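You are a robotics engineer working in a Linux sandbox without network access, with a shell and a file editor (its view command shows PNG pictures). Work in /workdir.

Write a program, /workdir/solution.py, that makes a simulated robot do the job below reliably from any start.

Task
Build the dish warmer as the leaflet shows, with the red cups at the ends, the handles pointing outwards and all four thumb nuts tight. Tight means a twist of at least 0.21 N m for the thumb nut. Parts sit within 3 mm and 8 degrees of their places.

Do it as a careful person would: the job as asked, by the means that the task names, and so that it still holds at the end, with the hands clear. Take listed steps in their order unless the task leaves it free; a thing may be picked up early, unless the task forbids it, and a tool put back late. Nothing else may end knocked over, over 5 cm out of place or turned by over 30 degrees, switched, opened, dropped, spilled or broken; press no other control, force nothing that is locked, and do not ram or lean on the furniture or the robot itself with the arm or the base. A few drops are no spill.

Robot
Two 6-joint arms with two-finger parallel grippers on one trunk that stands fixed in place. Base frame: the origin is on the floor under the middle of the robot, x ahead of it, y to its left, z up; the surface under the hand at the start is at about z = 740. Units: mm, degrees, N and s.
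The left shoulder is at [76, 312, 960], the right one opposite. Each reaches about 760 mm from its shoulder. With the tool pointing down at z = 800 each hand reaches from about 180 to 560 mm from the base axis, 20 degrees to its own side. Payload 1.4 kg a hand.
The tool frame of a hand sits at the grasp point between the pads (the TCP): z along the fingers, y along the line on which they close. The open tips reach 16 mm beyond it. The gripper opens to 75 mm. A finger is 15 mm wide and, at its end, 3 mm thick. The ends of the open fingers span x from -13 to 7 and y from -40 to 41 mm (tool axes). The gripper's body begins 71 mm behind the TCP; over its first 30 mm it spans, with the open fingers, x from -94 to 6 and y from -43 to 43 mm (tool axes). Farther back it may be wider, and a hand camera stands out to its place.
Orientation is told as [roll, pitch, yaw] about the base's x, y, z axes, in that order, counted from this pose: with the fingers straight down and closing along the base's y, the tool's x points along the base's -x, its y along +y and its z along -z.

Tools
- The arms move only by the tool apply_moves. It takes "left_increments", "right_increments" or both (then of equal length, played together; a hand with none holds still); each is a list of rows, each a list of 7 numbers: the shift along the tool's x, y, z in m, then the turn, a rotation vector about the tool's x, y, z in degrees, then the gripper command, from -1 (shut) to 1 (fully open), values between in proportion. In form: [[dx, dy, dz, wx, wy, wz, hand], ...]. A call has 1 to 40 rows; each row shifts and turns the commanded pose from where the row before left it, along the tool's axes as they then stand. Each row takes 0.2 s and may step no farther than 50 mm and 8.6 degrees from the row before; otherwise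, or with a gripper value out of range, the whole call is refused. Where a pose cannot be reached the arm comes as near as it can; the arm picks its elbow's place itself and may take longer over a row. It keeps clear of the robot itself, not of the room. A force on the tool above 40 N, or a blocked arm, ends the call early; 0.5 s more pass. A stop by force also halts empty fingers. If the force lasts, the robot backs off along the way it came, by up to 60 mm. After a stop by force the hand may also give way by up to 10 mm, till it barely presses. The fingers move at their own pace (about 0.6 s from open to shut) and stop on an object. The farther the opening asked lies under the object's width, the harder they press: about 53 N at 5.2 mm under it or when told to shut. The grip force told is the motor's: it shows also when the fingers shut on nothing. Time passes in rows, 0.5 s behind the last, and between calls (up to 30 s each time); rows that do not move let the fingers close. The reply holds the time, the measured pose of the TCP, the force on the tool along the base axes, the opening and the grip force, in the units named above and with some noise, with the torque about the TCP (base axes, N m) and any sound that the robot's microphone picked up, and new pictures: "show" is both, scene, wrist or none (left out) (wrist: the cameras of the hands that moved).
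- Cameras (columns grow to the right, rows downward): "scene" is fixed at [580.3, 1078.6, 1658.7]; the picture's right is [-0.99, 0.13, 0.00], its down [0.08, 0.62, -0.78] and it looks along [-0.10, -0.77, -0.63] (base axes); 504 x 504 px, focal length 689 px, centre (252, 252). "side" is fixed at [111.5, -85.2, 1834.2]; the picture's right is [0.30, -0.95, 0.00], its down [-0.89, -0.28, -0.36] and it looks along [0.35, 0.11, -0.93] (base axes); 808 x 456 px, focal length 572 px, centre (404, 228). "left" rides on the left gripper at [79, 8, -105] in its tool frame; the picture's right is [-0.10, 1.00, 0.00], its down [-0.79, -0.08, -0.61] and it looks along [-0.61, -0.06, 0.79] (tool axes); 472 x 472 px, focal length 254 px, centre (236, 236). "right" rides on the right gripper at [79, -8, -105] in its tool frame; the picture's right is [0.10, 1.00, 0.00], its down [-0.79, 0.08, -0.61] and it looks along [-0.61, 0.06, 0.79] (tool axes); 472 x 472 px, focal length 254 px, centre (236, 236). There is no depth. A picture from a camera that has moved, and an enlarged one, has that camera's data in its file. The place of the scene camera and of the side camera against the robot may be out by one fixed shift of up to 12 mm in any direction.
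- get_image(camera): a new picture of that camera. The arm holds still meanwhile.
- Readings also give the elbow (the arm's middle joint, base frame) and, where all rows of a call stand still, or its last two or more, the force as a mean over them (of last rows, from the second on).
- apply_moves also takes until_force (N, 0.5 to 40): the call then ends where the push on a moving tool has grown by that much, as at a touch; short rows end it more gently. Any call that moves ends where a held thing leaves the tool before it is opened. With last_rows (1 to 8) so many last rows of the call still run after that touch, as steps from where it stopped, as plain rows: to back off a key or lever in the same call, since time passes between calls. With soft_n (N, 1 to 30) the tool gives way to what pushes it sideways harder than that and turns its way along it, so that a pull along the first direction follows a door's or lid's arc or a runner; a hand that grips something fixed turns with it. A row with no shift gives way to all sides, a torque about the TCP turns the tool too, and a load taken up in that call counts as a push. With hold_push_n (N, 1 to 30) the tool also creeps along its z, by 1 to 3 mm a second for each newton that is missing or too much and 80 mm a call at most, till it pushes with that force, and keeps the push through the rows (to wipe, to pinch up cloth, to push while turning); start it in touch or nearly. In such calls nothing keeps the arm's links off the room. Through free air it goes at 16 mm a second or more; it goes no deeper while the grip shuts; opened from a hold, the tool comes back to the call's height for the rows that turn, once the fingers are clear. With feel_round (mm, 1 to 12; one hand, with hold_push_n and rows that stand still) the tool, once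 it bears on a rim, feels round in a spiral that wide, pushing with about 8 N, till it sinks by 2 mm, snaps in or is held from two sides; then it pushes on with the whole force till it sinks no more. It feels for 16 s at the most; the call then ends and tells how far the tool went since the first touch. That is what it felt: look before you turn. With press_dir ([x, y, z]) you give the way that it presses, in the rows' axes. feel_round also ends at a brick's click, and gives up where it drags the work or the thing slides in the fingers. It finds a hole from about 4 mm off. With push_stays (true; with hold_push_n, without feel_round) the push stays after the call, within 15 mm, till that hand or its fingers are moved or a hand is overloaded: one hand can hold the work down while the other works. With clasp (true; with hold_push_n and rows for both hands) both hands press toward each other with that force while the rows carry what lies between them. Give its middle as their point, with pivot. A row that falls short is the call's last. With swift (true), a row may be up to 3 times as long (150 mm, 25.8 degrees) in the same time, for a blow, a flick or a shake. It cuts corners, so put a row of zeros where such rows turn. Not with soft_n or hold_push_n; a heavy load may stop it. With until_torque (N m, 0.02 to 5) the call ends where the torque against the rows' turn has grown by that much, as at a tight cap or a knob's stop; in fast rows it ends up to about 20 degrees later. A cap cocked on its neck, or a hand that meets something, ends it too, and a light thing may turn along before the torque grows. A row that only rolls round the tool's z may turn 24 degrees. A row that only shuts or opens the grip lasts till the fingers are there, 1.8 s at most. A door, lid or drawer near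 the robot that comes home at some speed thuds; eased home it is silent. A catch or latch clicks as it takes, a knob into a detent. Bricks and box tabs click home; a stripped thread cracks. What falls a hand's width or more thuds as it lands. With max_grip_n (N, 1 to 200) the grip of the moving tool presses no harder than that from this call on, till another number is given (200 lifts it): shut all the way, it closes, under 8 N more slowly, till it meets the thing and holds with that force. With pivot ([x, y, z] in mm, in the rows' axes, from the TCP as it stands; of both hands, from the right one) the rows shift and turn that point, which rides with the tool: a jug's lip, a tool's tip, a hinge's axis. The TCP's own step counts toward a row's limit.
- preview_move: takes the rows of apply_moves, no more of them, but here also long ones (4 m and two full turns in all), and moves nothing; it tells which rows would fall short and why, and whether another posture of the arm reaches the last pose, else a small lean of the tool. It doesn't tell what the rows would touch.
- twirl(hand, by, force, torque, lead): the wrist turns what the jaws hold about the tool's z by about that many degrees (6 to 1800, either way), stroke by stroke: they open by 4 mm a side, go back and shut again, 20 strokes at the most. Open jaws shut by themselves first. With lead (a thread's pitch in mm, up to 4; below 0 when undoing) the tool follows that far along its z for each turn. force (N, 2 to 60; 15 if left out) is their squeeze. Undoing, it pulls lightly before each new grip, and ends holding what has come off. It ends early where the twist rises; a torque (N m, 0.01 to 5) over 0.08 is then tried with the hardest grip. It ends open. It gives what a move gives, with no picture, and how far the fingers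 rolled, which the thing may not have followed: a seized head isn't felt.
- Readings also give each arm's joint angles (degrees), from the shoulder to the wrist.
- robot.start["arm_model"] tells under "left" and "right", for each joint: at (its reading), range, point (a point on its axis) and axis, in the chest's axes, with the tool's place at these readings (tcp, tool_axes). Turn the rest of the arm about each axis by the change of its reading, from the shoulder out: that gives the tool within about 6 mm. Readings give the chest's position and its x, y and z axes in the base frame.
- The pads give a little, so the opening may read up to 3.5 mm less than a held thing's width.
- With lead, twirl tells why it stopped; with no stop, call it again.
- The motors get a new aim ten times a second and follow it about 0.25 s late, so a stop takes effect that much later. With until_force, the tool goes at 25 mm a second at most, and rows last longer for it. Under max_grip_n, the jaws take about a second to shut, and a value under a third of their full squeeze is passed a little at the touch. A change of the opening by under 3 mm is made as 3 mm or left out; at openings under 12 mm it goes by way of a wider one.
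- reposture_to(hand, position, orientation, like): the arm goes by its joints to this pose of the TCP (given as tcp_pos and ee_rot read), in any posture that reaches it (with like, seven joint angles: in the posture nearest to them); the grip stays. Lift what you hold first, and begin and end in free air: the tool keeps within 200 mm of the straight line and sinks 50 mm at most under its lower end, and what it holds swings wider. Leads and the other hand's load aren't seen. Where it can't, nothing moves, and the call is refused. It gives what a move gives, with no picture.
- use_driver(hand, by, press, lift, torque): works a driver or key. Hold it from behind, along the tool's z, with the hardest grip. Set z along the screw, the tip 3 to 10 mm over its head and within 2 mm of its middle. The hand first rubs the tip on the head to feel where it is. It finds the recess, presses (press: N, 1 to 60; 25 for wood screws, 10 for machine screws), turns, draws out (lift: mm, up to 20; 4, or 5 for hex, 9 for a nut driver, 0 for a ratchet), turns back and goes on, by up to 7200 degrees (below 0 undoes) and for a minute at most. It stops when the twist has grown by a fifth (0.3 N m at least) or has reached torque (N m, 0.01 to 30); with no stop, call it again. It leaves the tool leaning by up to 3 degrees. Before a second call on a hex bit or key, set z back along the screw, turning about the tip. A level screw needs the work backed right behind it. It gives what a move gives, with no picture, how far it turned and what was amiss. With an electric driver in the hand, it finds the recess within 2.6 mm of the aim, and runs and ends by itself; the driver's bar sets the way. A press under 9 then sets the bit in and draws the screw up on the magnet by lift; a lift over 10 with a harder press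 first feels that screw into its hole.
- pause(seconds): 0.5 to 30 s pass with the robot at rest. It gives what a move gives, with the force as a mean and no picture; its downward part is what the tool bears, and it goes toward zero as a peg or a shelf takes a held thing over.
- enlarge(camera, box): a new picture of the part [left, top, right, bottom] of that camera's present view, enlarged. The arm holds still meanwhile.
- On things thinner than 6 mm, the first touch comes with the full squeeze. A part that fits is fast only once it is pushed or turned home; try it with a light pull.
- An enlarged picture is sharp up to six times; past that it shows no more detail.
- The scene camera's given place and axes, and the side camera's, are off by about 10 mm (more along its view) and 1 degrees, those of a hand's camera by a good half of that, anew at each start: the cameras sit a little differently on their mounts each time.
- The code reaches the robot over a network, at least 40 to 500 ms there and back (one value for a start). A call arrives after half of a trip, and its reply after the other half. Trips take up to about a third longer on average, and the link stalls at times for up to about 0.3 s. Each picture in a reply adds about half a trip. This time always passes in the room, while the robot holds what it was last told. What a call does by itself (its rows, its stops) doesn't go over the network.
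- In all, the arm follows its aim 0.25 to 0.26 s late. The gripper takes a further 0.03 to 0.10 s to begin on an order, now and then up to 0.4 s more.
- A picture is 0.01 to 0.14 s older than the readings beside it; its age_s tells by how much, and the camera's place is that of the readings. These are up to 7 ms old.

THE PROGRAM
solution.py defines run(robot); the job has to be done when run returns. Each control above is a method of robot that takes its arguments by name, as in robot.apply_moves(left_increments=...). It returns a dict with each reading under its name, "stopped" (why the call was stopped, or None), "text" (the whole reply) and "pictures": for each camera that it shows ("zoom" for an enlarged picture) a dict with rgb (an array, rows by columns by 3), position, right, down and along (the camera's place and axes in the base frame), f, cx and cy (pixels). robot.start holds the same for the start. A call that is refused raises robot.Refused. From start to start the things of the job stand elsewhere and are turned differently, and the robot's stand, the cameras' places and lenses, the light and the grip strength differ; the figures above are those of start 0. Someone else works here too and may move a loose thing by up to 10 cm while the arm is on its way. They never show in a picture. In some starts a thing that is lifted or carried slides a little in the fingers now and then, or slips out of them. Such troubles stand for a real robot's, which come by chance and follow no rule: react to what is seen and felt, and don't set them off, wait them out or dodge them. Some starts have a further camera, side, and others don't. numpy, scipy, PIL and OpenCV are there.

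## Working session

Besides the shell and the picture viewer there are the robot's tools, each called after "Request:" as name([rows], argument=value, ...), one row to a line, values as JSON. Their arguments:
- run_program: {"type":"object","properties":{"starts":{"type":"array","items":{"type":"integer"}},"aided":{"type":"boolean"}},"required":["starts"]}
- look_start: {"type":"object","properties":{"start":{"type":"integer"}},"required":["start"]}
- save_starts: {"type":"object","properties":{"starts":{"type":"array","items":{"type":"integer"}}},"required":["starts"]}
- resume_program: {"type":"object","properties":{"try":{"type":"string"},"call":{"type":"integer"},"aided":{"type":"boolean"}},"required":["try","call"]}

Start 0 reads:
time: 0.0
left_tcp_pos: [246.2, 478.0, 997.4]
left_ee_rot: [-0.2, 0.8, 0.9]
left_contact_force: [0.2, 0.1, 0.2]
left_wrist_torque: [-0.02, 0.01, 0.01]
left_grip_width: 75.0
left_grip_force: 0.1
left_joint angles: [-37.7, 4.9, 0.0, 95.6, 80.2, 90.3, -36.8]
left_elbow: [94.1, 326.0, 1222.9]
right_tcp_pos: [275.9, -443.9, 994.7]
right_ee_rot: [-0.5, 0.8, -0.7]
right_contact_force: [-0.1, -0.5, 0.8]
right_wrist_torque: [0.0, 0.0, 0.03]
right_grip_width: 75.0
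right_grip_force: 0.1
right_joint angles: [-28.6, 5.9, 0.0, 95.2, 79.4, 90.8, -27.9]
right_elbow: [101.0, -322.9, 1222.7]
chest position: [-0.2, 0.1, 960.1]
chest axes: [[1.0, 0.0004, 0.0], [-0.0004, 1.0, 0.0], [0.0, 0.0, 1.0]]
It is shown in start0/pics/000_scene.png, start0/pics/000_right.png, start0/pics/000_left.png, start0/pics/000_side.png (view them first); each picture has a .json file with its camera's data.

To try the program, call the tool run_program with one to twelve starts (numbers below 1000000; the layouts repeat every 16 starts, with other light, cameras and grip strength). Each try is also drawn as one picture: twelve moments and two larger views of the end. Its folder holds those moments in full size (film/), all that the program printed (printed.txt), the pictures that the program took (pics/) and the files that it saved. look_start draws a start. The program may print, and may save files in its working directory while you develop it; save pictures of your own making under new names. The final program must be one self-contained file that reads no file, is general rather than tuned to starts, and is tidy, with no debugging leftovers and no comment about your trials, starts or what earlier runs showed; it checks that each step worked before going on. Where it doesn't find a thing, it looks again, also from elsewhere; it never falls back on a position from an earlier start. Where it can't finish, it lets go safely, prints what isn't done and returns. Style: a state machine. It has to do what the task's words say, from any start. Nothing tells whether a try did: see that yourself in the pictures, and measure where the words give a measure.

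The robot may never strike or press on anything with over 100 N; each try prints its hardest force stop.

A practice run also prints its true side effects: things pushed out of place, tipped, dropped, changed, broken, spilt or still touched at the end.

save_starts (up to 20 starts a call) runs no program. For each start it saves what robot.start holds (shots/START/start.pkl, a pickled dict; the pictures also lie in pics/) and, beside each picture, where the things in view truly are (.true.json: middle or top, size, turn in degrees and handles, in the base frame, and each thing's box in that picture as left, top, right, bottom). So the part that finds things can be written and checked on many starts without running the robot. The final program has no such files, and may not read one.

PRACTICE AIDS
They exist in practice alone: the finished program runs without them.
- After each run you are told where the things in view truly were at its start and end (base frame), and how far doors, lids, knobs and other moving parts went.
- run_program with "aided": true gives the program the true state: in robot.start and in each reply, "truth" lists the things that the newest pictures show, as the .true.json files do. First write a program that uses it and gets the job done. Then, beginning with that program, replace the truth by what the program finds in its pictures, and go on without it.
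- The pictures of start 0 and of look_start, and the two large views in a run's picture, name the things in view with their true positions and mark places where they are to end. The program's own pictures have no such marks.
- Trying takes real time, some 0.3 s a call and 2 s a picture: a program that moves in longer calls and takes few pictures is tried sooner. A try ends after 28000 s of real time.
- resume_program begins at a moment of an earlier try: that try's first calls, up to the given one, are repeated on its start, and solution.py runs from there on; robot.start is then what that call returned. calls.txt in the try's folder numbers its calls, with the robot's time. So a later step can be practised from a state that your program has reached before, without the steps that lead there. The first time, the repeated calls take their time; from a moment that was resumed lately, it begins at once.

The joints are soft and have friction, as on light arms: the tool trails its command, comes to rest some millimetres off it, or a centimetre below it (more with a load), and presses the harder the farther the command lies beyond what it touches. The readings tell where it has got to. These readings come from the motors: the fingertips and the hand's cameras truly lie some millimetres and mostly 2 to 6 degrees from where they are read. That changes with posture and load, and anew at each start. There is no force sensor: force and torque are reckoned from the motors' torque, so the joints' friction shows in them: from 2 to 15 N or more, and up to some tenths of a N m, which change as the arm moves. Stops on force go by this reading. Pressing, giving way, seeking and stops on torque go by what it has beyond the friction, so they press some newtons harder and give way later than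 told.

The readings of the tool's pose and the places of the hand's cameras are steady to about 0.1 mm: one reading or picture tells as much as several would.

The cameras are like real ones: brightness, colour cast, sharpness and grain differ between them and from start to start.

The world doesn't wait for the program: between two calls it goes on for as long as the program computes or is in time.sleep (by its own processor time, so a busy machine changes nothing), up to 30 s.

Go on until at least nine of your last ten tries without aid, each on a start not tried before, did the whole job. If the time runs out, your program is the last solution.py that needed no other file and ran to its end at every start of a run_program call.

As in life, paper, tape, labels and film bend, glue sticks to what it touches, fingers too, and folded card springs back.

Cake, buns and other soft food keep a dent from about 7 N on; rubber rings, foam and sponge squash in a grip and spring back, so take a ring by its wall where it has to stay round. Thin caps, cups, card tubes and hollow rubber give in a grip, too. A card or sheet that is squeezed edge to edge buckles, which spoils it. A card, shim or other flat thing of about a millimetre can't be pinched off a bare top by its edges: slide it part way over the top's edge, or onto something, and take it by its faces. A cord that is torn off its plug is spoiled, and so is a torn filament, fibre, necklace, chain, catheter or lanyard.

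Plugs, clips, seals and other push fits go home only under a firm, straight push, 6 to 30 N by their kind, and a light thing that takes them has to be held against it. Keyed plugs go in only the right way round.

```bash
cd /workdir; ls -laR . | head -50; nproc; free -g; python3 -c "import sys, numpy, scipy, cv2, PIL; print(sys.version, numpy.__version__, scipy.__version__, cv2.__version__)"
```

```text
.:
total 16
drwxr-xr-x  4 agent agent 4096 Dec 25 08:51 .
drwxr-xr-x 22 root  root  4096 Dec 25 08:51 ..
drwxr-xr-x  2 agent agent 4096 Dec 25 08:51 pics
drwxr-xr-x  3 agent agent 4096 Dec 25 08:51 start0

./pics:
total 8
drwxr-xr-x 2 agent agent 4096 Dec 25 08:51 .
drwxr-xr-x 4 agent agent 4096 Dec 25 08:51 ..

./start0:
total 12
drwxr-xr-x 3 agent agent 4096 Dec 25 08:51 .
drwxr-xr-x 4 agent agent 4096 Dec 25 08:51 ..
drwxr-xr-x 2 agent agent 4096 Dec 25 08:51 pics

./start0/pics:
total 1556
drwxr-xr-x 2 agent agent   4096 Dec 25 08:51 .
drwxr-xr-x 3 agent agent   4096 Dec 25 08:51 ..
-rw-r--r-- 1 agent agent    196 Jan  1  1970 000_left.json
-rw-r--r-- 1 agent agent 340565 Jan  1  1970 000_left.png
-rw-r--r-- 1 agent agent    197 Jan  1  1970 000_right.json
-rw-r--r-- 1 agent agent 272335 Jan  1  1970 000_right.png
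-rw-r--r-- 1 agent agent    193 Jan  1  1970 000_scene.json
-rw-r--r-- 1 agent agent 420570 Jan  1  1970 000_scene.png
-rw-r--r-- 1 agent agent    192 Jan  1  1970 000_side.json
-rw-r--r-- 1 agent agent 525605 Jan  1  1970 000_side.png
2
               total        used        free      shared  buff/cache   available
Mem:               3           0           3           0           0           3
Swap:              0           0           0
3.13.15 (main, Aug  5 2026, 12:25:43) [GCC 15.3.0] 2.3.5 1.16.1 4.12.0
```

View /workdir/start0/pics/000_scene.png

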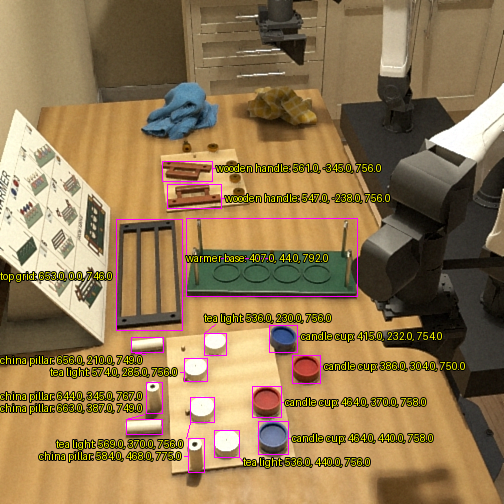

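View /workdir/start0/pics/000_side.png

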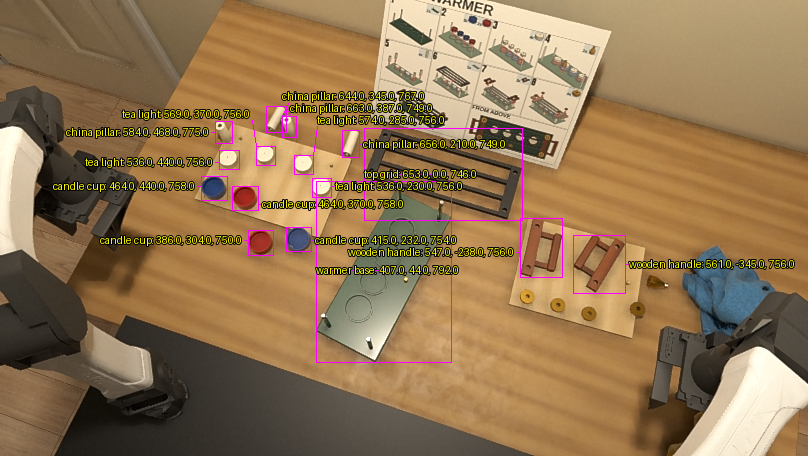

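View /workdir/start0/pics/000_left.png

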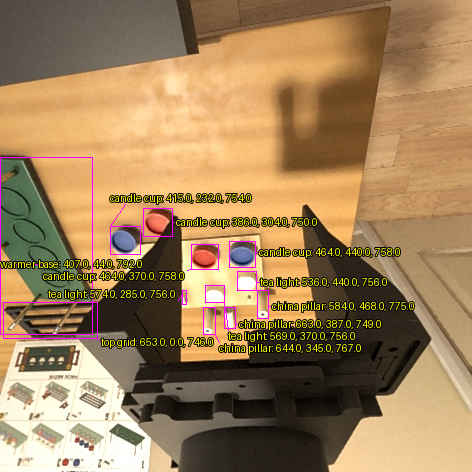

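View /workdir/start0/pics/000_right.png

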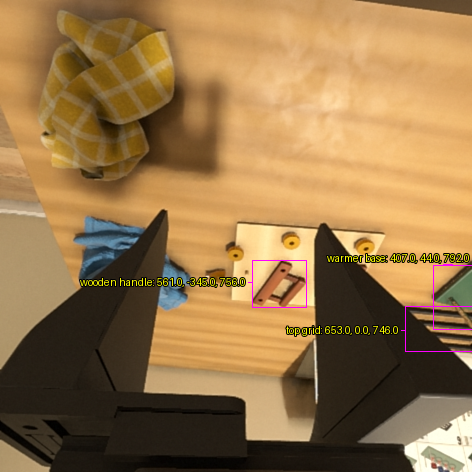

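Request:
save_starts(starts=[0,1,2,3,4,5,6,7,8,9,10,11,12,13,14,15])

```text
shots/0: start.pkl, pics/000_scene.true.json, pics/000_right.true.json, pics/000_left.true.json, pics/000_side.true.json
shots/1: start.pkl, pics/000_scene.true.json, pics/000_right.true.json, pics/000_left.true.json, pics/000_side.true.json
shots/2: start.pkl, pics/000_scene.true.json, pics/000_right.true.json, pics/000_left.true.json, pics/000_side.true.json
shots/3: start.pkl, pics/000_scene.true.json, pics/000_right.true.json, pics/000_left.true.json, pics/000_side.true.json
shots/4: start.pkl, pics/000_scene.true.json, pics/000_right.true.json, pics/000_left.true.json, pics/000_side.true.json
shots/5: start.pkl, pics/000_scene.true.json, pics/000_right.true.json, pics/000_left.true.json, pics/000_side.true.json
shots/6: start.pkl, pics/000_scene.true.json, pics/000_right.true.json, pics/000_left.true.json, pics/000_side.true.json
shots/7: start.pkl, pics/000_scene.true.json, pics/000_right.true.json, pics/000_left.true.json, pics/000_side.true.json
shots/8: start.pkl, pics/000_scene.true.json, pics/000_right.true.json, pics/000_left.true.json, pics/000_side.true.json
shots/9: start.pkl, pics/000_scene.true.json, pics/000_right.true.json, pics/000_left.true.json, pics/000_side.true.json
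shots/10: start.pkl, pics/000_scene.true.json, pics/000_right.true.json, pics/000_left.true.json, pics/000_side.true.json
shots/11: start.pkl, pics/000_scene.true.json, pics/000_right.true.json, pics/000_left.true.json, pics/000_side.true.json
shots/12: start.pkl, pics/000_scene.true.json, pics/000_right.true.json, pics/000_left.true.json, pics/000_side.true.json
shots/13: start.pkl, pics/000_scene.true.json, pics/000_right.true.json, pics/000_left.true.json, pics/000_side.true.json
shots/14: start.pkl, pics/000_scene.true.json, pics/000_right.true.json, pics/000_left.true.json, pics/000_side.true.json
shots/15: start.pkl, pics/000_scene.true.json, pics/000_right.true.json, pics/000_left.true.json, pics/000_side.true.json
```

```bash
cd /workdir; cat start0/pics/*.json; ls -R shots | head -40; cat shots/0/pics/*scene.true.json
```

```text
{"position": [168.5, 486.0, 1103.0], "right": [0.0817, 0.9966, -0.0049], "down": [0.7967, -0.0623, 0.601], "along": [0.5988, -0.053, -0.7992], "f": 254.1, "cx": 236.0, "cy": 236.0, "age_s": 0.045}{"position": [198.1, -450.0, 1099.7], "right": [-0.0856, 0.9963, -0.0069], "down": [0.7963, 0.0725, 0.6006], "along": [0.5989, 0.046, -0.7996], "f": 254.1, "cx": 236.0, "cy": 236.0, "age_s": 0.034}{"position": [580.3, 1078.6, 1658.7], "right": [-0.9914, 0.1309, 0.0], "down": [0.082, 0.621, -0.7795], "along": [-0.102, -0.7728, -0.6264], "f": 689.0, "cx": 252.0, "cy": 252.0, "age_s": 0.03}{"position": [111.5, -85.2, 1834.2], "right": [0.3022, -0.9532, 0.0], "down": [-0.8878, -0.2815, -0.364], "along": [0.347, 0.11, -0.9314], "f": 572.2, "cx": 404.0, "cy": 228.0, "age_s": 0.043}shots:
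0
1
10
11
12
13
14
15
2
3
4
5
6
7
8
9

shots/0:
pics
start.pkl

shots/0/pics:
000_left.json
000_left.png
000_left.true.json
000_right.json
000_right.png
000_right.true.json
000_scene.json
000_scene.png
000_scene.true.json
000_side.json
000_side.png
000_side.true.json

shots/1:
pics
start.pkl

{"time_s": 0.0, "things": [{"name": "warmer base", "centre": [407.0, 44.0, 792.0], "size": [330.0, 130.0, 105.0], "yaw": -9.0, "tilt": 0, "foot_top_z": [740.0, 845.0], "box": [186, 218, 357, 296]}, {"name": "top grid", "centre": [653.0, 0.0, 746.0], "size": [312.0, 120.0, 12.0], "yaw": -90.0, "tilt": 0, "foot_top_z": [740.0, 752.0], "box": [116, 219, 182, 330]}, {"name": "candle cup", "centre": [464.0, 370.0, 758.0], "size": [47.0, 47.0, 20.0], "yaw": -90.0, "tilt": 0, "foot_top_z": [748.0, 768.0], "box": [252, 386, 281, 417]}, {"name": "tea light", "centre": [536.0, 440.0, 756.0], "size": [38.0, 38.0, 16.0], "yaw": -90.0, "tilt": 0, "foot_top_z": [748.0, 764.0], "box": [214, 430, 239, 457]}, {"name": "candle cup", "centre": [464.0, 440.0, 758.0], "size": [47.0, 47.0, 20.0], "yaw": -90.0, "tilt": 0, "foot_top_z": [748.0, 768.0], "box": [258, 421, 288, 454]}, {"name": "tea light", "centre": [569.0, 370.0, 756.0], "size": [38.0, 38.0, 16.0], "yaw": -145.0, "tilt": 0, "foot_top_z": [748.0, 764.0], "box": [190, 397, 214, 422]}, {"name": "candle cup", "centre": [415.0, 232.0, 754.0], "size": [47.0, 47.0, 20.0], "yaw": -157.0, "tilt": 12, "foot_top_z": [738.0, 771.0], "box": [269, 325, 297, 352]}, {"name": "tea light", "centre": [574.0, 285.0, 756.0], "size": [38.0, 38.0, 16.0], "yaw": 91.0, "tilt": 0, "foot_top_z": [748.0, 764.0], "box": [184, 358, 207, 381]}, {"name": "candle cup", "centre": [386.0, 304.0, 750.0], "size": [47.0, 47.0, 20.0], "yaw": -173.0, "tilt": 0, "foot_top_z": [740.0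, 760.0], "box": [292, 355, 320, 383]}, {"name": "tea light", "centre": [536.0, 230.0, 756.0], "size": [38.0, 38.0, 16.0], "yaw": -90.0, "tilt": 0, "foot_top_z": [748.0, 764.0], "box": [204, 333, 226, 355]}, {"name": "china pillar", "centre": [584.0, 468.0, 775.0], "size": [20.0, 20.0, 55.0], "yaw": -62.0, "tilt": 0, "foot_top_z": [748.0, 803.0], "box": [188, 438, 204, 472]}, {"name": "china pillar", "centre": [663.0, 387.0, 749.0], "size": [20.0, 20.0, 55.0], "yaw": -93.0, "tilt": 90, "foot_top_z": [736.0, 762.0], "box": [126, 419, 162, 434]}, {"name": "china pillar", "centre": [644.0, 345.0, 767.0], "size": [20.0, 20.0, 55.0], "yaw": 155.0, "tilt": 0, "foot_top_z": [740.0, 795.0], "box": [146, 382, 162, 413]}, {"name": "china pillar", "centre": [656.0, 210.0, 749.0], "size": [20.0, 20.0, 55.0], "yaw": -88.0, "tilt": 90, "foot_top_z": [736.0, 762.0], "box": [131, 337, 163, 352]}, {"name": "wooden handle", "centre": [547.0, -238.0, 756.0], "size": [63.0, 120.0, 16.0], "yaw": -88.0, "tilt": 0, "foot_top_z": [748.0, 764.0], "box": [167, 184, 221, 208]}, {"name": "wooden handle", "centre": [561.0, -345.0, 756.0], "size": [63.0, 120.0, 16.0], "yaw": 73.0, "tilt": 0, "foot_top_z": [748.0, 764.0], "box": [162, 161, 212, 181]}]}
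```

```bash
cd /workdir; cat > /tmp/a.py <<'E'
import pickle, numpy as np, json
from PIL import Image
s=pickle.load(open('shots/0/start.pkl','rb'))
for k,v in s.items():
    if k=='pictures':
        for c,p in v.items(): print(c,{a:(b if a!='rgb' else b.shape) for a,b in p.items()})
    else: print(k,repr(v))
ims=[]
for i in range(16):
    s=pickle.load(open(f'shots/{i}/start.pkl','rb'))
    print(i,list(s['pictures']), {c:(np.round(p['position']).tolist(),p['f'],p['rgb'].shape) for c,p in s['pictures'].items() if c in('scene','side')}, s['chest position'] if 'chest position' in s else '')
    ims.append(s['pictures']['scene']['rgb'])
for j in range(4):
    M=np.vstack([np.hstack(ims[4*j:4*j+2]),np.hstack(ims[4*j+2:4*j+4])])
    Image.fromarray(M).resize((1512,1512),Image.LANCZOS).save(f'/tmp/m{j}.png')
E
python3 /tmp/a.py
```

```text
stopped None
text 'time: 0.0\nleft_tcp_pos: [246.2, 478.0, 997.4]\nleft_ee_rot: [-0.2, 0.8, 0.9]\nleft_contact_force: [0.2, 0.1, 0.2]\nleft_wrist_torque: [-0.02, 0.01, 0.01]\nleft_grip_width: 75.0\nleft_grip_force: 0.1\nleft_joint angles: [-37.7, 4.9, 0.0, 95.6, 80.2, 90.3, -36.8]\nleft_elbow: [94.1, 326.0, 1222.9]\nright_tcp_pos: [275.9, -443.9, 994.7]\nright_ee_rot: [-0.5, 0.8, -0.7]\nright_contact_force: [-0.1, -0.5, 0.8]\nright_wrist_torque: [0.0, 0.0, 0.03]\nright_grip_width: 75.0\nright_grip_force: 0.1\nright_joint angles: [-28.6, 5.9, 0.0, 95.2, 79.4, 90.8, -27.9]\nright_elbow: [101.0, -322.9, 1222.7]\nchest position: [-0.2, 0.1, 960.1]\nchest axes: [[1.0, 0.0004, 0.0], [-0.0004, 1.0, 0.0], [0.0, 0.0, 1.0]]'
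time 0.0
left_tcp_pos [246.2, 478.0, 997.4]
left_ee_rot [-0.2, 0.8, 0.9]
left_contact_force [0.2, 0.1, 0.2]
left_wrist_torque [-0.02, 0.01, 0.01]
left_grip_width 75.0
left_grip_force 0.1
left_joint angles [-37.7, 4.9, 0.0, 95.6, 80.2, 90.3, -36.8]
left_elbow [94.1, 326.0, 1222.9]
right_tcp_pos [275.9, -443.9, 994.7]
right_ee_rot [-0.5, 0.8, -0.7]
right_contact_force [-0.1, -0.5, 0.8]
right_wrist_torque [0.0, 0.0, 0.03]
right_grip_width 75.0
right_grip_force 0.1
right_joint angles [-28.6, 5.9, 0.0, 95.2, 79.4, 90.8, -27.9]
right_elbow [101.0, -322.9, 1222.7]
chest position [-0.2, 0.1, 960.1]
chest axes [[1.0, 0.0004, 0.0], [-0.0004, 1.0, 0.0], [0.0, 0.0, 1.0]]
scene {'position': array([ 580.3, 1078.6, 1658.7]), 'right': array([-0.9914,  0.1309,  0.    ]), 'down': array([ 0.082 ,  0.621 , -0.7795]), 'along': array([-0.102 , -0.7728, -0.6264]), 'f': 689.0, 'cx': 252.0, 'cy': 252.0, 'age_s': 0.03, 'rgb': (504, 504, 3)}
right {'position': array([ 198.1, -450. , 1099.7]), 'right': array([-0.0856,  0.9963, -0.0069]), 'down': array([0.7963, 0.0725, 0.6006]), 'along': array([ 0.5989,  0.046 , -0.7996]), 'f': 254.1, 'cx': 236.0, 'cy': 236.0, 'age_s': 0.034, 'rgb': (472, 472, 3)}
left {'position': array([ 168.5,  486. , 1103. ]), 'right': array([ 0.0817,  0.9966, -0.0049]), 'down': array([ 0.7967, -0.0623,  0.601 ]), 'along': array([ 0.5988, -0.053 , -0.7992]), 'f': 254.1, 'cx': 236.0, 'cy': 236.0, 'age_s': 0.045, 'rgb': (472, 472, 3)}
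side {'position': array([ 111.5,  -85.2, 1834.2]), 'right': array([ 0.3022, -0.9532,  0.    ]), 'down': array([-0.8878, -0.2815, -0.364 ]), 'along': array([ 0.347 ,  0.11  , -0.9314]), 'f': 572.2, 'cx': 404.0, 'cy': 228.0, 'age_s': 0.043, 'rgb': (456, 808, 3)}
arm_model {'left': {'at': [-37.65, 4.93, 0.0, 95.65, 80.22, 90.29, -36.77], 'range': [[-148.0, 173.0], [-88.0, 118.0], [0.0, 0.0], [2.0, 175.0], [-88.0, 88.0], [2.0, 178.0], [-118.0, 118.0]], 'point': [[60.0, 300.0, -40.9], [75.9, 312.2, 0.0], [75.9, 312.2, 0.0], [93.8, 326.1, 263.0], [293.2, 479.9, 277.0], [323.7, 503.4, 202.5], [291.9, 479.1, 167.7]], 'axis': [[0.0, 0.0, -1.0], [-0.6109, 0.7917, 0.0], [0.0, 0.0, 0.0], [-0.6109, 0.7917, 0.0], [-0.6109, 0.7917, 0.0], [0.7917, 0.6108, -0.014], [0.0142, 0.0045, 0.9999]], 'slides': [False, False, False, False, False, False, False], 'tcp': [246.0, 477.9, 37.4], 'tool_axes': [[-0.9998, -0.0154, 0.0143], [-0.0154, 0.9999, -0.0043], [-0.0142, -0.0045, -0.9999]]}, 'right': {'at': [-28.64, 5.89, 0.0, 95.19, 79.35, 90.81, -27.9], 'range': [[-148.0, 173.0], [-88.0, 118.0], [0.0, 0.0], [2.0, 175.0], [-88.0, 88.0], [2.0, 178.0], [-118.0, 118.0]], 'point': [[60.0, -300.0, -40.9], [77.6, -309.6, 0.0], [77.6, -309.6, 0.0], [101.3, -322.5, 262.6], [322.5, -443.3, 274.4], [356.6, -462.0, 200.1], [321.5, -443.4, 165.1]], 'axis': [[0.0, 0.0, 1.0], [0.4793, 0.8777, 0.0], [0.0, 0.0, 0.0], [0.4793, 0.8777, 0.0], [0.4793, 0.8777, 0.0], [-0.8776, 0.4793, 0.0075], [-0.0134, -0.0088, -0.9999]], 'slides': [False, False, False, False, False, False, False], 'tcp': [275.8, -444.0, 34.7], 'tool_axes': [[-0.9998, 0.0128, 0.0133], [0.0127, 0.9999, -0.009], [-0.0134, -0.0088, -0.9999]]}}
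0 ['scene', 'right', 'left', 'side'] {'scene': ([580.0, 1079.0, 1659.0], 689.0, (504, 504, 3)), 'side': ([112.0, -85.0, 1834.0], 572.2, (456, 808, 3))} [-0.2, 0.1, 960.1]
1 ['scene', 'right', 'left', 'side'] {'scene': ([794.0, -772.0, 1969.0], 581.0, (504, 504, 3)), 'side': ([250.0, -194.0, 1864.0], 482.9, (456, 808, 3))} [0.0, 0.2, 960.0]
2 ['scene', 'right', 'left', 'side'] {'scene': ([748.0, -1059.0, 1704.0], 652.7, (504, 504, 3)), 'side': ([137.0, -139.0, 2204.0], 626.4, (456, 808, 3))} [-0.1, 0.0, 960.0]
3 ['scene', 'right', 'left', 'side'] {'scene': ([577.0, -692.0, 1532.0], 481.9, (504, 504, 3)), 'side': ([36.0, 117.0, 2169.0], 626.4, (456, 808, 3))} [-0.0, 0.2, 960.1]
4 ['scene', 'right', 'left', 'side'] {'scene': ([794.0, -773.0, 1572.0], 461.3, (504, 504, 3)), 'side': ([208.0, -54.0, 1890.0], 596.3, (456, 808, 3))} [0.0, -0.0, 960.0]
5 ['scene', 'right', 'left', 'side'] {'scene': ([316.0, -657.0, 1620.0], 507.4, (504, 504, 3)), 'side': ([282.0, 363.0, 1868.0], 494.3, (456, 808, 3))} [-0.1, -0.1, 960.1]
6 ['scene', 'right', 'left', 'side'] {'scene': ([-9.0, -1400.0, 1792.0], 692.4, (504, 504, 3)), 'side': ([273.0, -51.0, 1875.0], 550.7, (456, 808, 3))} [-0.2, -0.0, 959.9]
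7 ['scene', 'right', 'left', 'side'] {'scene': ([778.0, 659.0, 1531.0], 585.1, (504, 504, 3)), 'side': ([241.0, -158.0, 1909.0], 523.2, (456, 808, 3))} [-0.1, 0.1, 960.1]
8 ['scene', 'right', 'left', 'side'] {'scene': ([619.0, 550.0, 1660.0], 512.8, (504, 504, 3)), 'side': ([40.0, -258.0, 2172.0], 626.4, (456, 808, 3))} [0.0, -0.1, 960.1]
9 ['scene', 'right', 'left', 'side'] {'scene': ([552.0, 1110.0, 1576.0], 692.4, (504, 504, 3)), 'side': ([230.0, -78.0, 1876.0], 595.4, (456, 808, 3))} [0.0, 0.0, 959.9]
10 ['scene', 'right', 'left', 'side'] {'scene': ([730.0, -713.0, 1436.0], 513.1, (504, 504, 3)), 'side': ([152.0, -205.0, 2152.0], 626.4, (456, 808, 3))} [0.0, -0.1, 960.1]
11 ['scene', 'right', 'left', 'side'] {'scene': ([706.0, 561.0, 1676.0], 466.0, (504, 504, 3)), 'side': ([229.0, -108.0, 1881.0], 596.9, (456, 808, 3))} [-0.1, 0.2, 959.9]
12 ['scene', 'right', 'left', 'side'] {'scene': ([248.0, 789.0, 1528.0], 470.5, (504, 504, 3)), 'side': ([258.0, 110.0, 1876.0], 542.1, (456, 808, 3))} [0.0, 0.1, 960.0]
13 ['scene', 'right', 'left', 'side'] {'scene': ([796.0, -969.0, 1714.0], 692.4, (504, 504, 3)), 'side': ([108.0, -239.0, 2168.0], 608.4, (456, 808, 3))} [0.0, 0.1, 960.1]
14 ['scene', 'right', 'left', 'side'] {'scene': ([707.0, 702.0, 1486.0], 461.9, (504, 504, 3)), 'side': ([86.0, -189.0, 2160.0], 626.4, (456, 808, 3))} [0.1, 0.1, 959.9]
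15 ['scene', 'right', 'left', 'side'] {'scene': ([454.0, 745.0, 1506.0], 468.1, (504, 504, 3)), 'side': ([280.0, -74.0, 1858.0], 458.6, (456, 808, 3))} [-0.1, 0.0, 959.9]
```

View /tmp/m0.png

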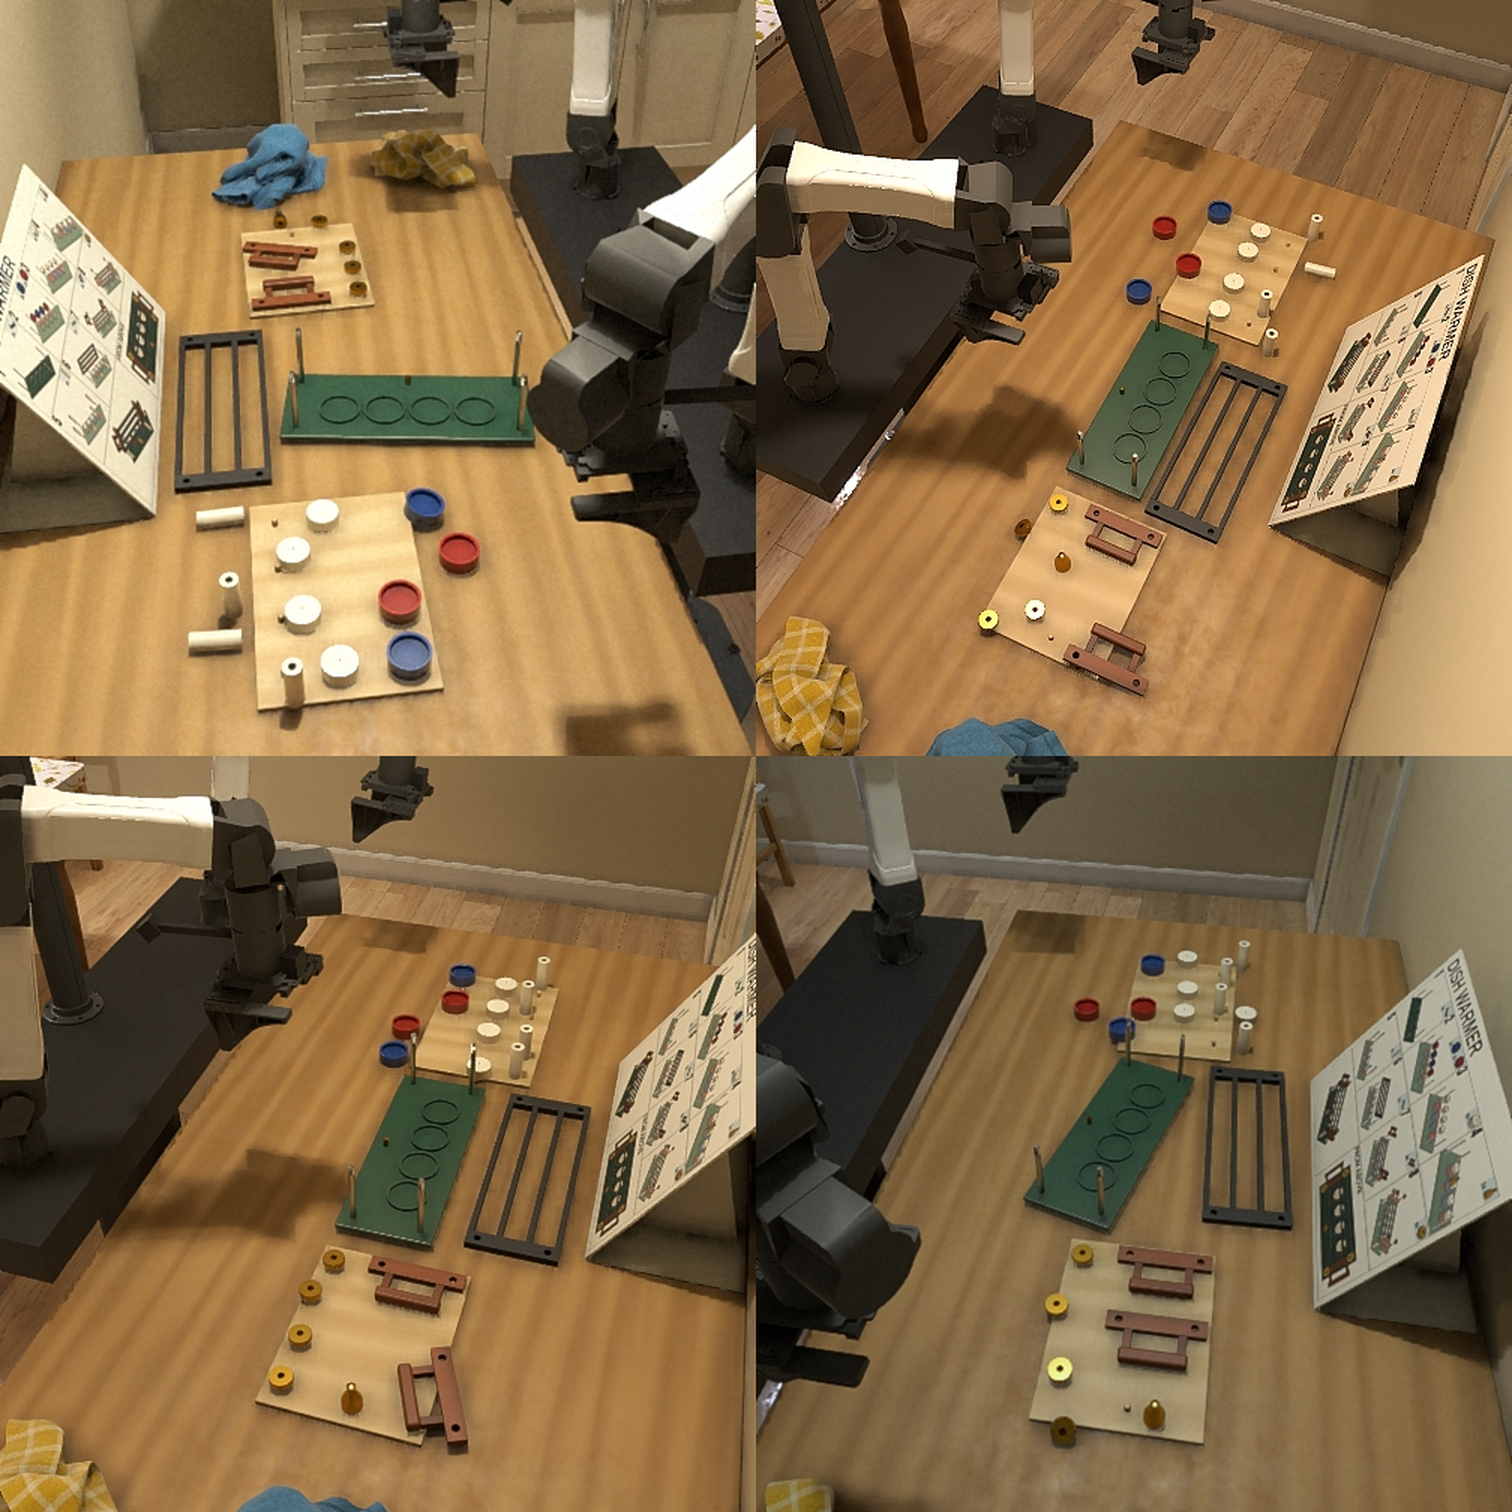

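```bash
cd /workdir; cat > solution.py <<'E'
import numpy as np
from PIL import Image
def run(robot):
    print([a for a in dir(robot) if not a.startswith('_')])
    for k,(cam,box) in enumerate([('side',[370,0,620,175]),('side',[375,0,505,75]),('side',[480,10,615,110]),('side',[370,40,500,130]),('side',[460,90,590,175]),
        ('side',[180,90,380,270]),('side',[300,120,540,370]),('side',[500,200,690,345])]):
        r=robot.enlarge(camera=cam,box=box)
        p=r['pictures']['zoom']
        print({a:(b if a!='rgb' else b.shape) for a,b in p.items()})
        Image.fromarray(p['rgb']).save(f'z{k}.png')
    print(r.keys()); print(r['text'])
    print(robot.start.get('truth'))
E
```

```text
(no output)
```

Request:
run_program(starts=[0], aided=true)

```text
start 0: the program ran to its end; ended at 2 s after 8 calls; force stops 0; side effects: none; picture: runs/002_start0/film.png
truly, at the start (base frame, mm): warmer base middle [407.0, 44.0, 792.0], turned -9.0 degrees; top grid middle [653.0, 0.0, 746.0], turned -90.0 degrees; candle cup middle [464.0, 370.0, 758.0], turned -90.0 degrees; tea light middle [536.0, 440.0, 756.0], turned -90.0 degrees; candle cup middle [464.0, 440.0, 758.0], turned -90.0 degrees; tea light middle [569.0, 370.0, 756.0], turned -145.0 degrees; candle cup middle [415.0, 232.0, 754.0], turned -157.0 degrees; tea light middle [574.0, 285.0, 756.0], turned 91.0 degrees; candle cup middle [386.0, 304.0, 750.0], turned -173.0 degrees; tea light middle [536.0, 230.0, 756.0], turned -90.0 degrees; china pillar middle [584.0, 468.0, 775.0], turned -62.0 degrees; china pillar middle [663.0, 387.0, 749.0], turned -93.0 degrees; china pillar middle [644.0, 345.0, 767.0], turned 155.0 degrees; china pillar middle [656.0, 210.0, 749.0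], turned -88.0 degrees; wooden handle middle [547.0, -238.0, 756.0], turned -88.0 degrees; wooden handle middle [561.0, -345.0, 756.0], turned 73.0 degrees
truly, at the end (base frame, mm): warmer base middle [407.0, 44.0, 792.0], turned -9.0 degrees; top grid middle [653.0, 0.0, 746.0], turned -90.0 degrees; candle cup middle [464.0, 370.0, 758.0], turned -90.0 degrees; tea light middle [536.0, 440.0, 756.0], turned -90.0 degrees; candle cup middle [464.0, 440.0, 758.0], turned -90.0 degrees; tea light middle [569.0, 370.0, 756.0], turned -145.0 degrees; candle cup middle [415.0, 232.0, 754.0], turned -157.0 degrees; tea light middle [574.0, 285.0, 756.0], turned 91.0 degrees; candle cup middle [386.0, 304.0, 750.0], turned -173.0 degrees; tea light middle [536.0, 230.0, 756.0], turned -90.0 degrees; china pillar middle [584.0, 468.0, 775.0], turned -62.0 degrees; china pillar middle [663.0, 387.0, 749.0], turned -93.0 degrees; china pillar middle [644.0, 345.0, 767.0], turned 155.0 degrees; china pillar middle [656.0, 210.0, 749.0], turned -88.0 degrees; wooden handle middle [547.0, -238.0, 756.0], turned -88.0 degrees; wooden handle middle [561.0, -345.0, 756.0], turned 73.0 degrees
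11  , -0.9314]), 'f': 1799.3, 'cx': -196.7, 'cy': 88.1, 'age_s': 0.028, 'rgb': (456, 808, 3)}
dict_keys(['stopped', 'text', '3.14 times; it has an f, cx and cy of its own', 'truth', 'pictures'])
3.14 times; it has an f, cx and cy of its own
[{'name': 'warmer base', 'centre': [407.0, 44.0, 792.0], 'size': [330.0, 130.0, 105.0], 'yaw': -9.0, 'tilt': 0, 'foot_top_z': [740.0, 845.0]}, {'name': 'top grid', 'centre': [653.0, 0.0, 746.0], 'size': [312.0, 120.0, 12.0], 'yaw': -90.0, 'tilt': 0, 'foot_top_z': [740.0, 752.0]}, {'name': 'candle cup', 'centre': [464.0, 370.0, 758.0], 'size': [47.0, 47.0, 20.0], 'yaw': -90.0, 'tilt': 0, 'foot_top_z': [748.0, 768.0]}, {'name': 'tea light', 'centre': [536.0, 440.0, 756.0], 'size': [38.0, 38.0, 16.0], 'yaw': -90.0, 'tilt': 0, 'foot_top_z': [748.0, 764.0]}, {'name': 'candle cup', 'centre': [464.0, 440.0, 758.0], 'size': [47.0, 47.0, 20.0], 'yaw': -90.0, 'tilt': 0, 'foot_top_z': [748.0, 768.0]}, {'name': 'tea light', 'centre': [569.0, 370.0, 756.0], 'size': [38.0, 38.0, 16.0], 'yaw': -145.0, 'tilt': 0, 'foot_top_z': [748.0, 764.0]}, {'name': 'candle cup', 'centre': [415.0, 232.0, 754.0], 'size': [47.0, 47.0, 20.0], 'yaw': -157.0, 'tilt': 12, 'foot_top_z': [738.0, 771.0]}, {'name': 'tea light', 'centre': [574.0, 285.0, 756.0], 'size': [38.0, 38.0, 16.0], 'yaw': 91.0, 'tilt': 0, 'foot_top_z': [748.0, 764.0]}, {'name': 'candle cup', 'centre': [386.0, 304.0, 750.0], 'size': [47.0, 47.0, 20.0], 'yaw': -173.0, 'tilt': 0, 'foot_top_z': [740.0, 760.0]}, {'name': 'tea light', 'centre': [536.0, 230.0, 756.0], 'size': [38.0, 38.0, 16.0], 'yaw': -90.0, 'tilt': 0, 'foot_top_z': [748.0, 764.0]}, {'name': 'china pillar', 'centre': [584.0, 468.0, 775.0], 'size': [20.0, 20.0, 55.0], 'yaw': -62.0, 'tilt': 0, 'foot_top_z': [748.0, 803.0]}, {'name': 'china pillar',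 'centre': [663.0, 387.0, 749.0], 'size': [20.0, 20.0, 55.0], 'yaw': -93.0, 'tilt': 90, 'foot_top_z': [736.0, 762.0]}, {'name': 'china pillar', 'centre': [644.0, 345.0, 767.0], 'size': [20.0, 20.0, 55.0], 'yaw': 155.0, 'tilt': 0, 'foot_top_z': [740.0, 795.0]}, {'name': 'china pillar', 'centre': [656.0, 210.0, 749.0], 'size': [20.0, 20.0, 55.0], 'yaw': -88.0, 'tilt': 90, 'foot_top_z': [736.0, 762.0]}, {'name': 'wooden handle', 'centre': [547.0, -238.0, 756.0], 'size': [63.0, 120.0, 16.0], 'yaw': -88.0, 'tilt': 0, 'foot_top_z': [748.0, 764.0]}, {'name': 'wooden handle', 'centre': [561.0, -345.0, 756.0], 'size': [63.0, 120.0, 16.0], 'yaw': 73.0, 'tilt': 0, 'foot_top_z': [748.0, 764.0]}]
```

```bash
cd /workdir; ls -R runs | head -60; cat runs/002_start0/printed.txt | cut -c1-400; cat runs/002_start0/calls.txt
```

```text
runs:
002_start0

runs/002_start0:
calls.txt
film
film.png
pics
printed.txt
solution.py
z0.png
z1.png
z2.png
z3.png
z4.png
z5.png
z6.png
z7.png

runs/002_start0/film:
00_0s.png
01_0s.png
02_0s.png
03_0s.png
04_0s.png
05_0s.png
06_2s.png
07_2s.png
08_2s.png
09_2s.png
10_2s.png
11_2s.png

runs/002_start0/pics:
000_left.json
000_left.png
000_right.json
000_right.png
000_scene.json
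000_scene.png
000_side.json
000_side.png
001_zoom.json
001_zoom.png
002_zoom.json
002_zoom.png
003_zoom.json
003_zoom.png
004_zoom.json
004_zoom.png
005_zoom.json
005_zoom.png
006_zoom.json
006_zoom.png
007_zoom.json
007_zoom.png
008_zoom.json
008_zoom.png
['Refused', 'start']
{'position': array([ 111.5,  -85.2, 1834.2]), 'right': array([ 0.3022, -0.9532,  0.    ]), 'down': array([-0.8878, -0.2815, -0.364 ]), 'along': array([ 0.347 ,  0.11  , -0.9314]), 'f': 1490.9, 'cx': 166.9, 'cy': 594.1, 'age_s': 0.033, 'rgb': (456, 808, 3)}
{'position': array([ 111.5,  -85.2, 1834.2]), 'right': array([ 0.3022, -0.9532,  0.    ]), 'down': array([-0.8878, -0.2815, -0.364 ]), 'along': array([ 0.347 ,  0.11  , -0.9314]), 'f': 3478.7, 'cx': 185.1, 'cy': 1386.2, 'age_s': 0.055, 'rgb': (456, 808, 3)}
{'position': array([ 111.5,  -85.2, 1834.2]), 'right': array([ 0.3022, -0.9532,  0.    ]), 'down': array([-0.8878, -0.2815, -0.364 ]), 'along': array([ 0.347 ,  0.11  , -0.9314]), 'f': 2609.0, 'cx': -250.4, 'cy': 994.1, 'age_s': 0.033, 'rgb': (456, 808, 3)}
{'position': array([ 111.5,  -85.2, 1834.2]), 'right': array([ 0.3022, -0.9532,  0.    ]), 'down': array([-0.8878, -0.2815, -0.364 ]), 'along': array([ 0.347 ,  0.11  , -0.9314]), 'f': 2898.9, 'cx': 246.9, 'cy': 952.5, 'age_s': 0.055, 'rgb': (456, 808, 3)}
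{'position': array([ 111.5,  -85.2, 1834.2]), 'right': array([ 0.3022, -0.9532,  0.    ]), 'down': array([-0.8878, -0.2815, -0.364 ]), 'along': array([ 0.347 ,  0.11  , -0.9314]), 'f': 3069.4, 'cx': -245.1, 'cy': 740.3, 'age_s': 0.033, 'rgb': (456, 808, 3)}
{'position': array([ 111.5,  -85.2, 1834.2]), 'right': array([ 0.3022, -0.9532,  0.    ]), 'down': array([-0.8878, -0.2815, -0.364 ]), 'along': array([ 0.347 ,  0.11  , -0.9314]), 'f': 1449.5, 'cx': 718.1, 'cy': 349.6, 'age_s': 0.054, 'rgb': (456, 808, 3)}
{'position': array([ 111.5,  -85.2, 1834.2]), 'right': array([ 0.3022, -0.9532,  0.    ]), 'down': array([-0.8878, -0.2815, -0.364 ]), 'along': array([ 0.347 ,  0.11  , -0.9314]), 'f': 1043.6, 'cx': 374.8, 'cy': 197.0, 'age_s': 0.029, 'rgb': (456, 808, 3)}
{'position': array([ 111.5,  -85.2, 1834.2]), 'right': array([ 0.3022, -0.9532,  0.    ]), 'down': array([-0.8878, -0.2815, -0.364 ]), 'along': array([ 0.347 ,  0.11  , -0.9314]), 'f': 1799.3, 'cx': -196.7, 'cy': 88.1, 'age_s': 0.028, 'rgb': (456, 808, 3)}
dict_keys(['stopped', 'text', '3.14 times; it has an f, cx and cy of its own', 'truth', 'pictures'])
3.14 times; it has an f, cx and cy of its own
[{'name': 'warmer base', 'centre': [407.0, 44.0, 792.0], 'size': [330.0, 130.0, 105.0], 'yaw': -9.0, 'tilt': 0, 'foot_top_z': [740.0, 845.0]}, {'name': 'top grid', 'centre': [653.0, 0.0, 746.0], 'size': [312.0, 120.0, 12.0], 'yaw': -90.0, 'tilt': 0, 'foot_top_z': [740.0, 752.0]}, {'name': 'candle cup', 'centre': [464.0, 370.0, 758.0], 'size': [47.0, 47.0, 20.0], 'yaw': -90.0, 'tilt': 0, 'foot_top_
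1 0.1 s enlarge
2 0.4 s enlarge
3 0.7 s enlarge
4 1.0 s enlarge
5 1.4 s enlarge
6 1.7 s enlarge
7 2.0 s enlarge
8 2.3 s enlarge
```

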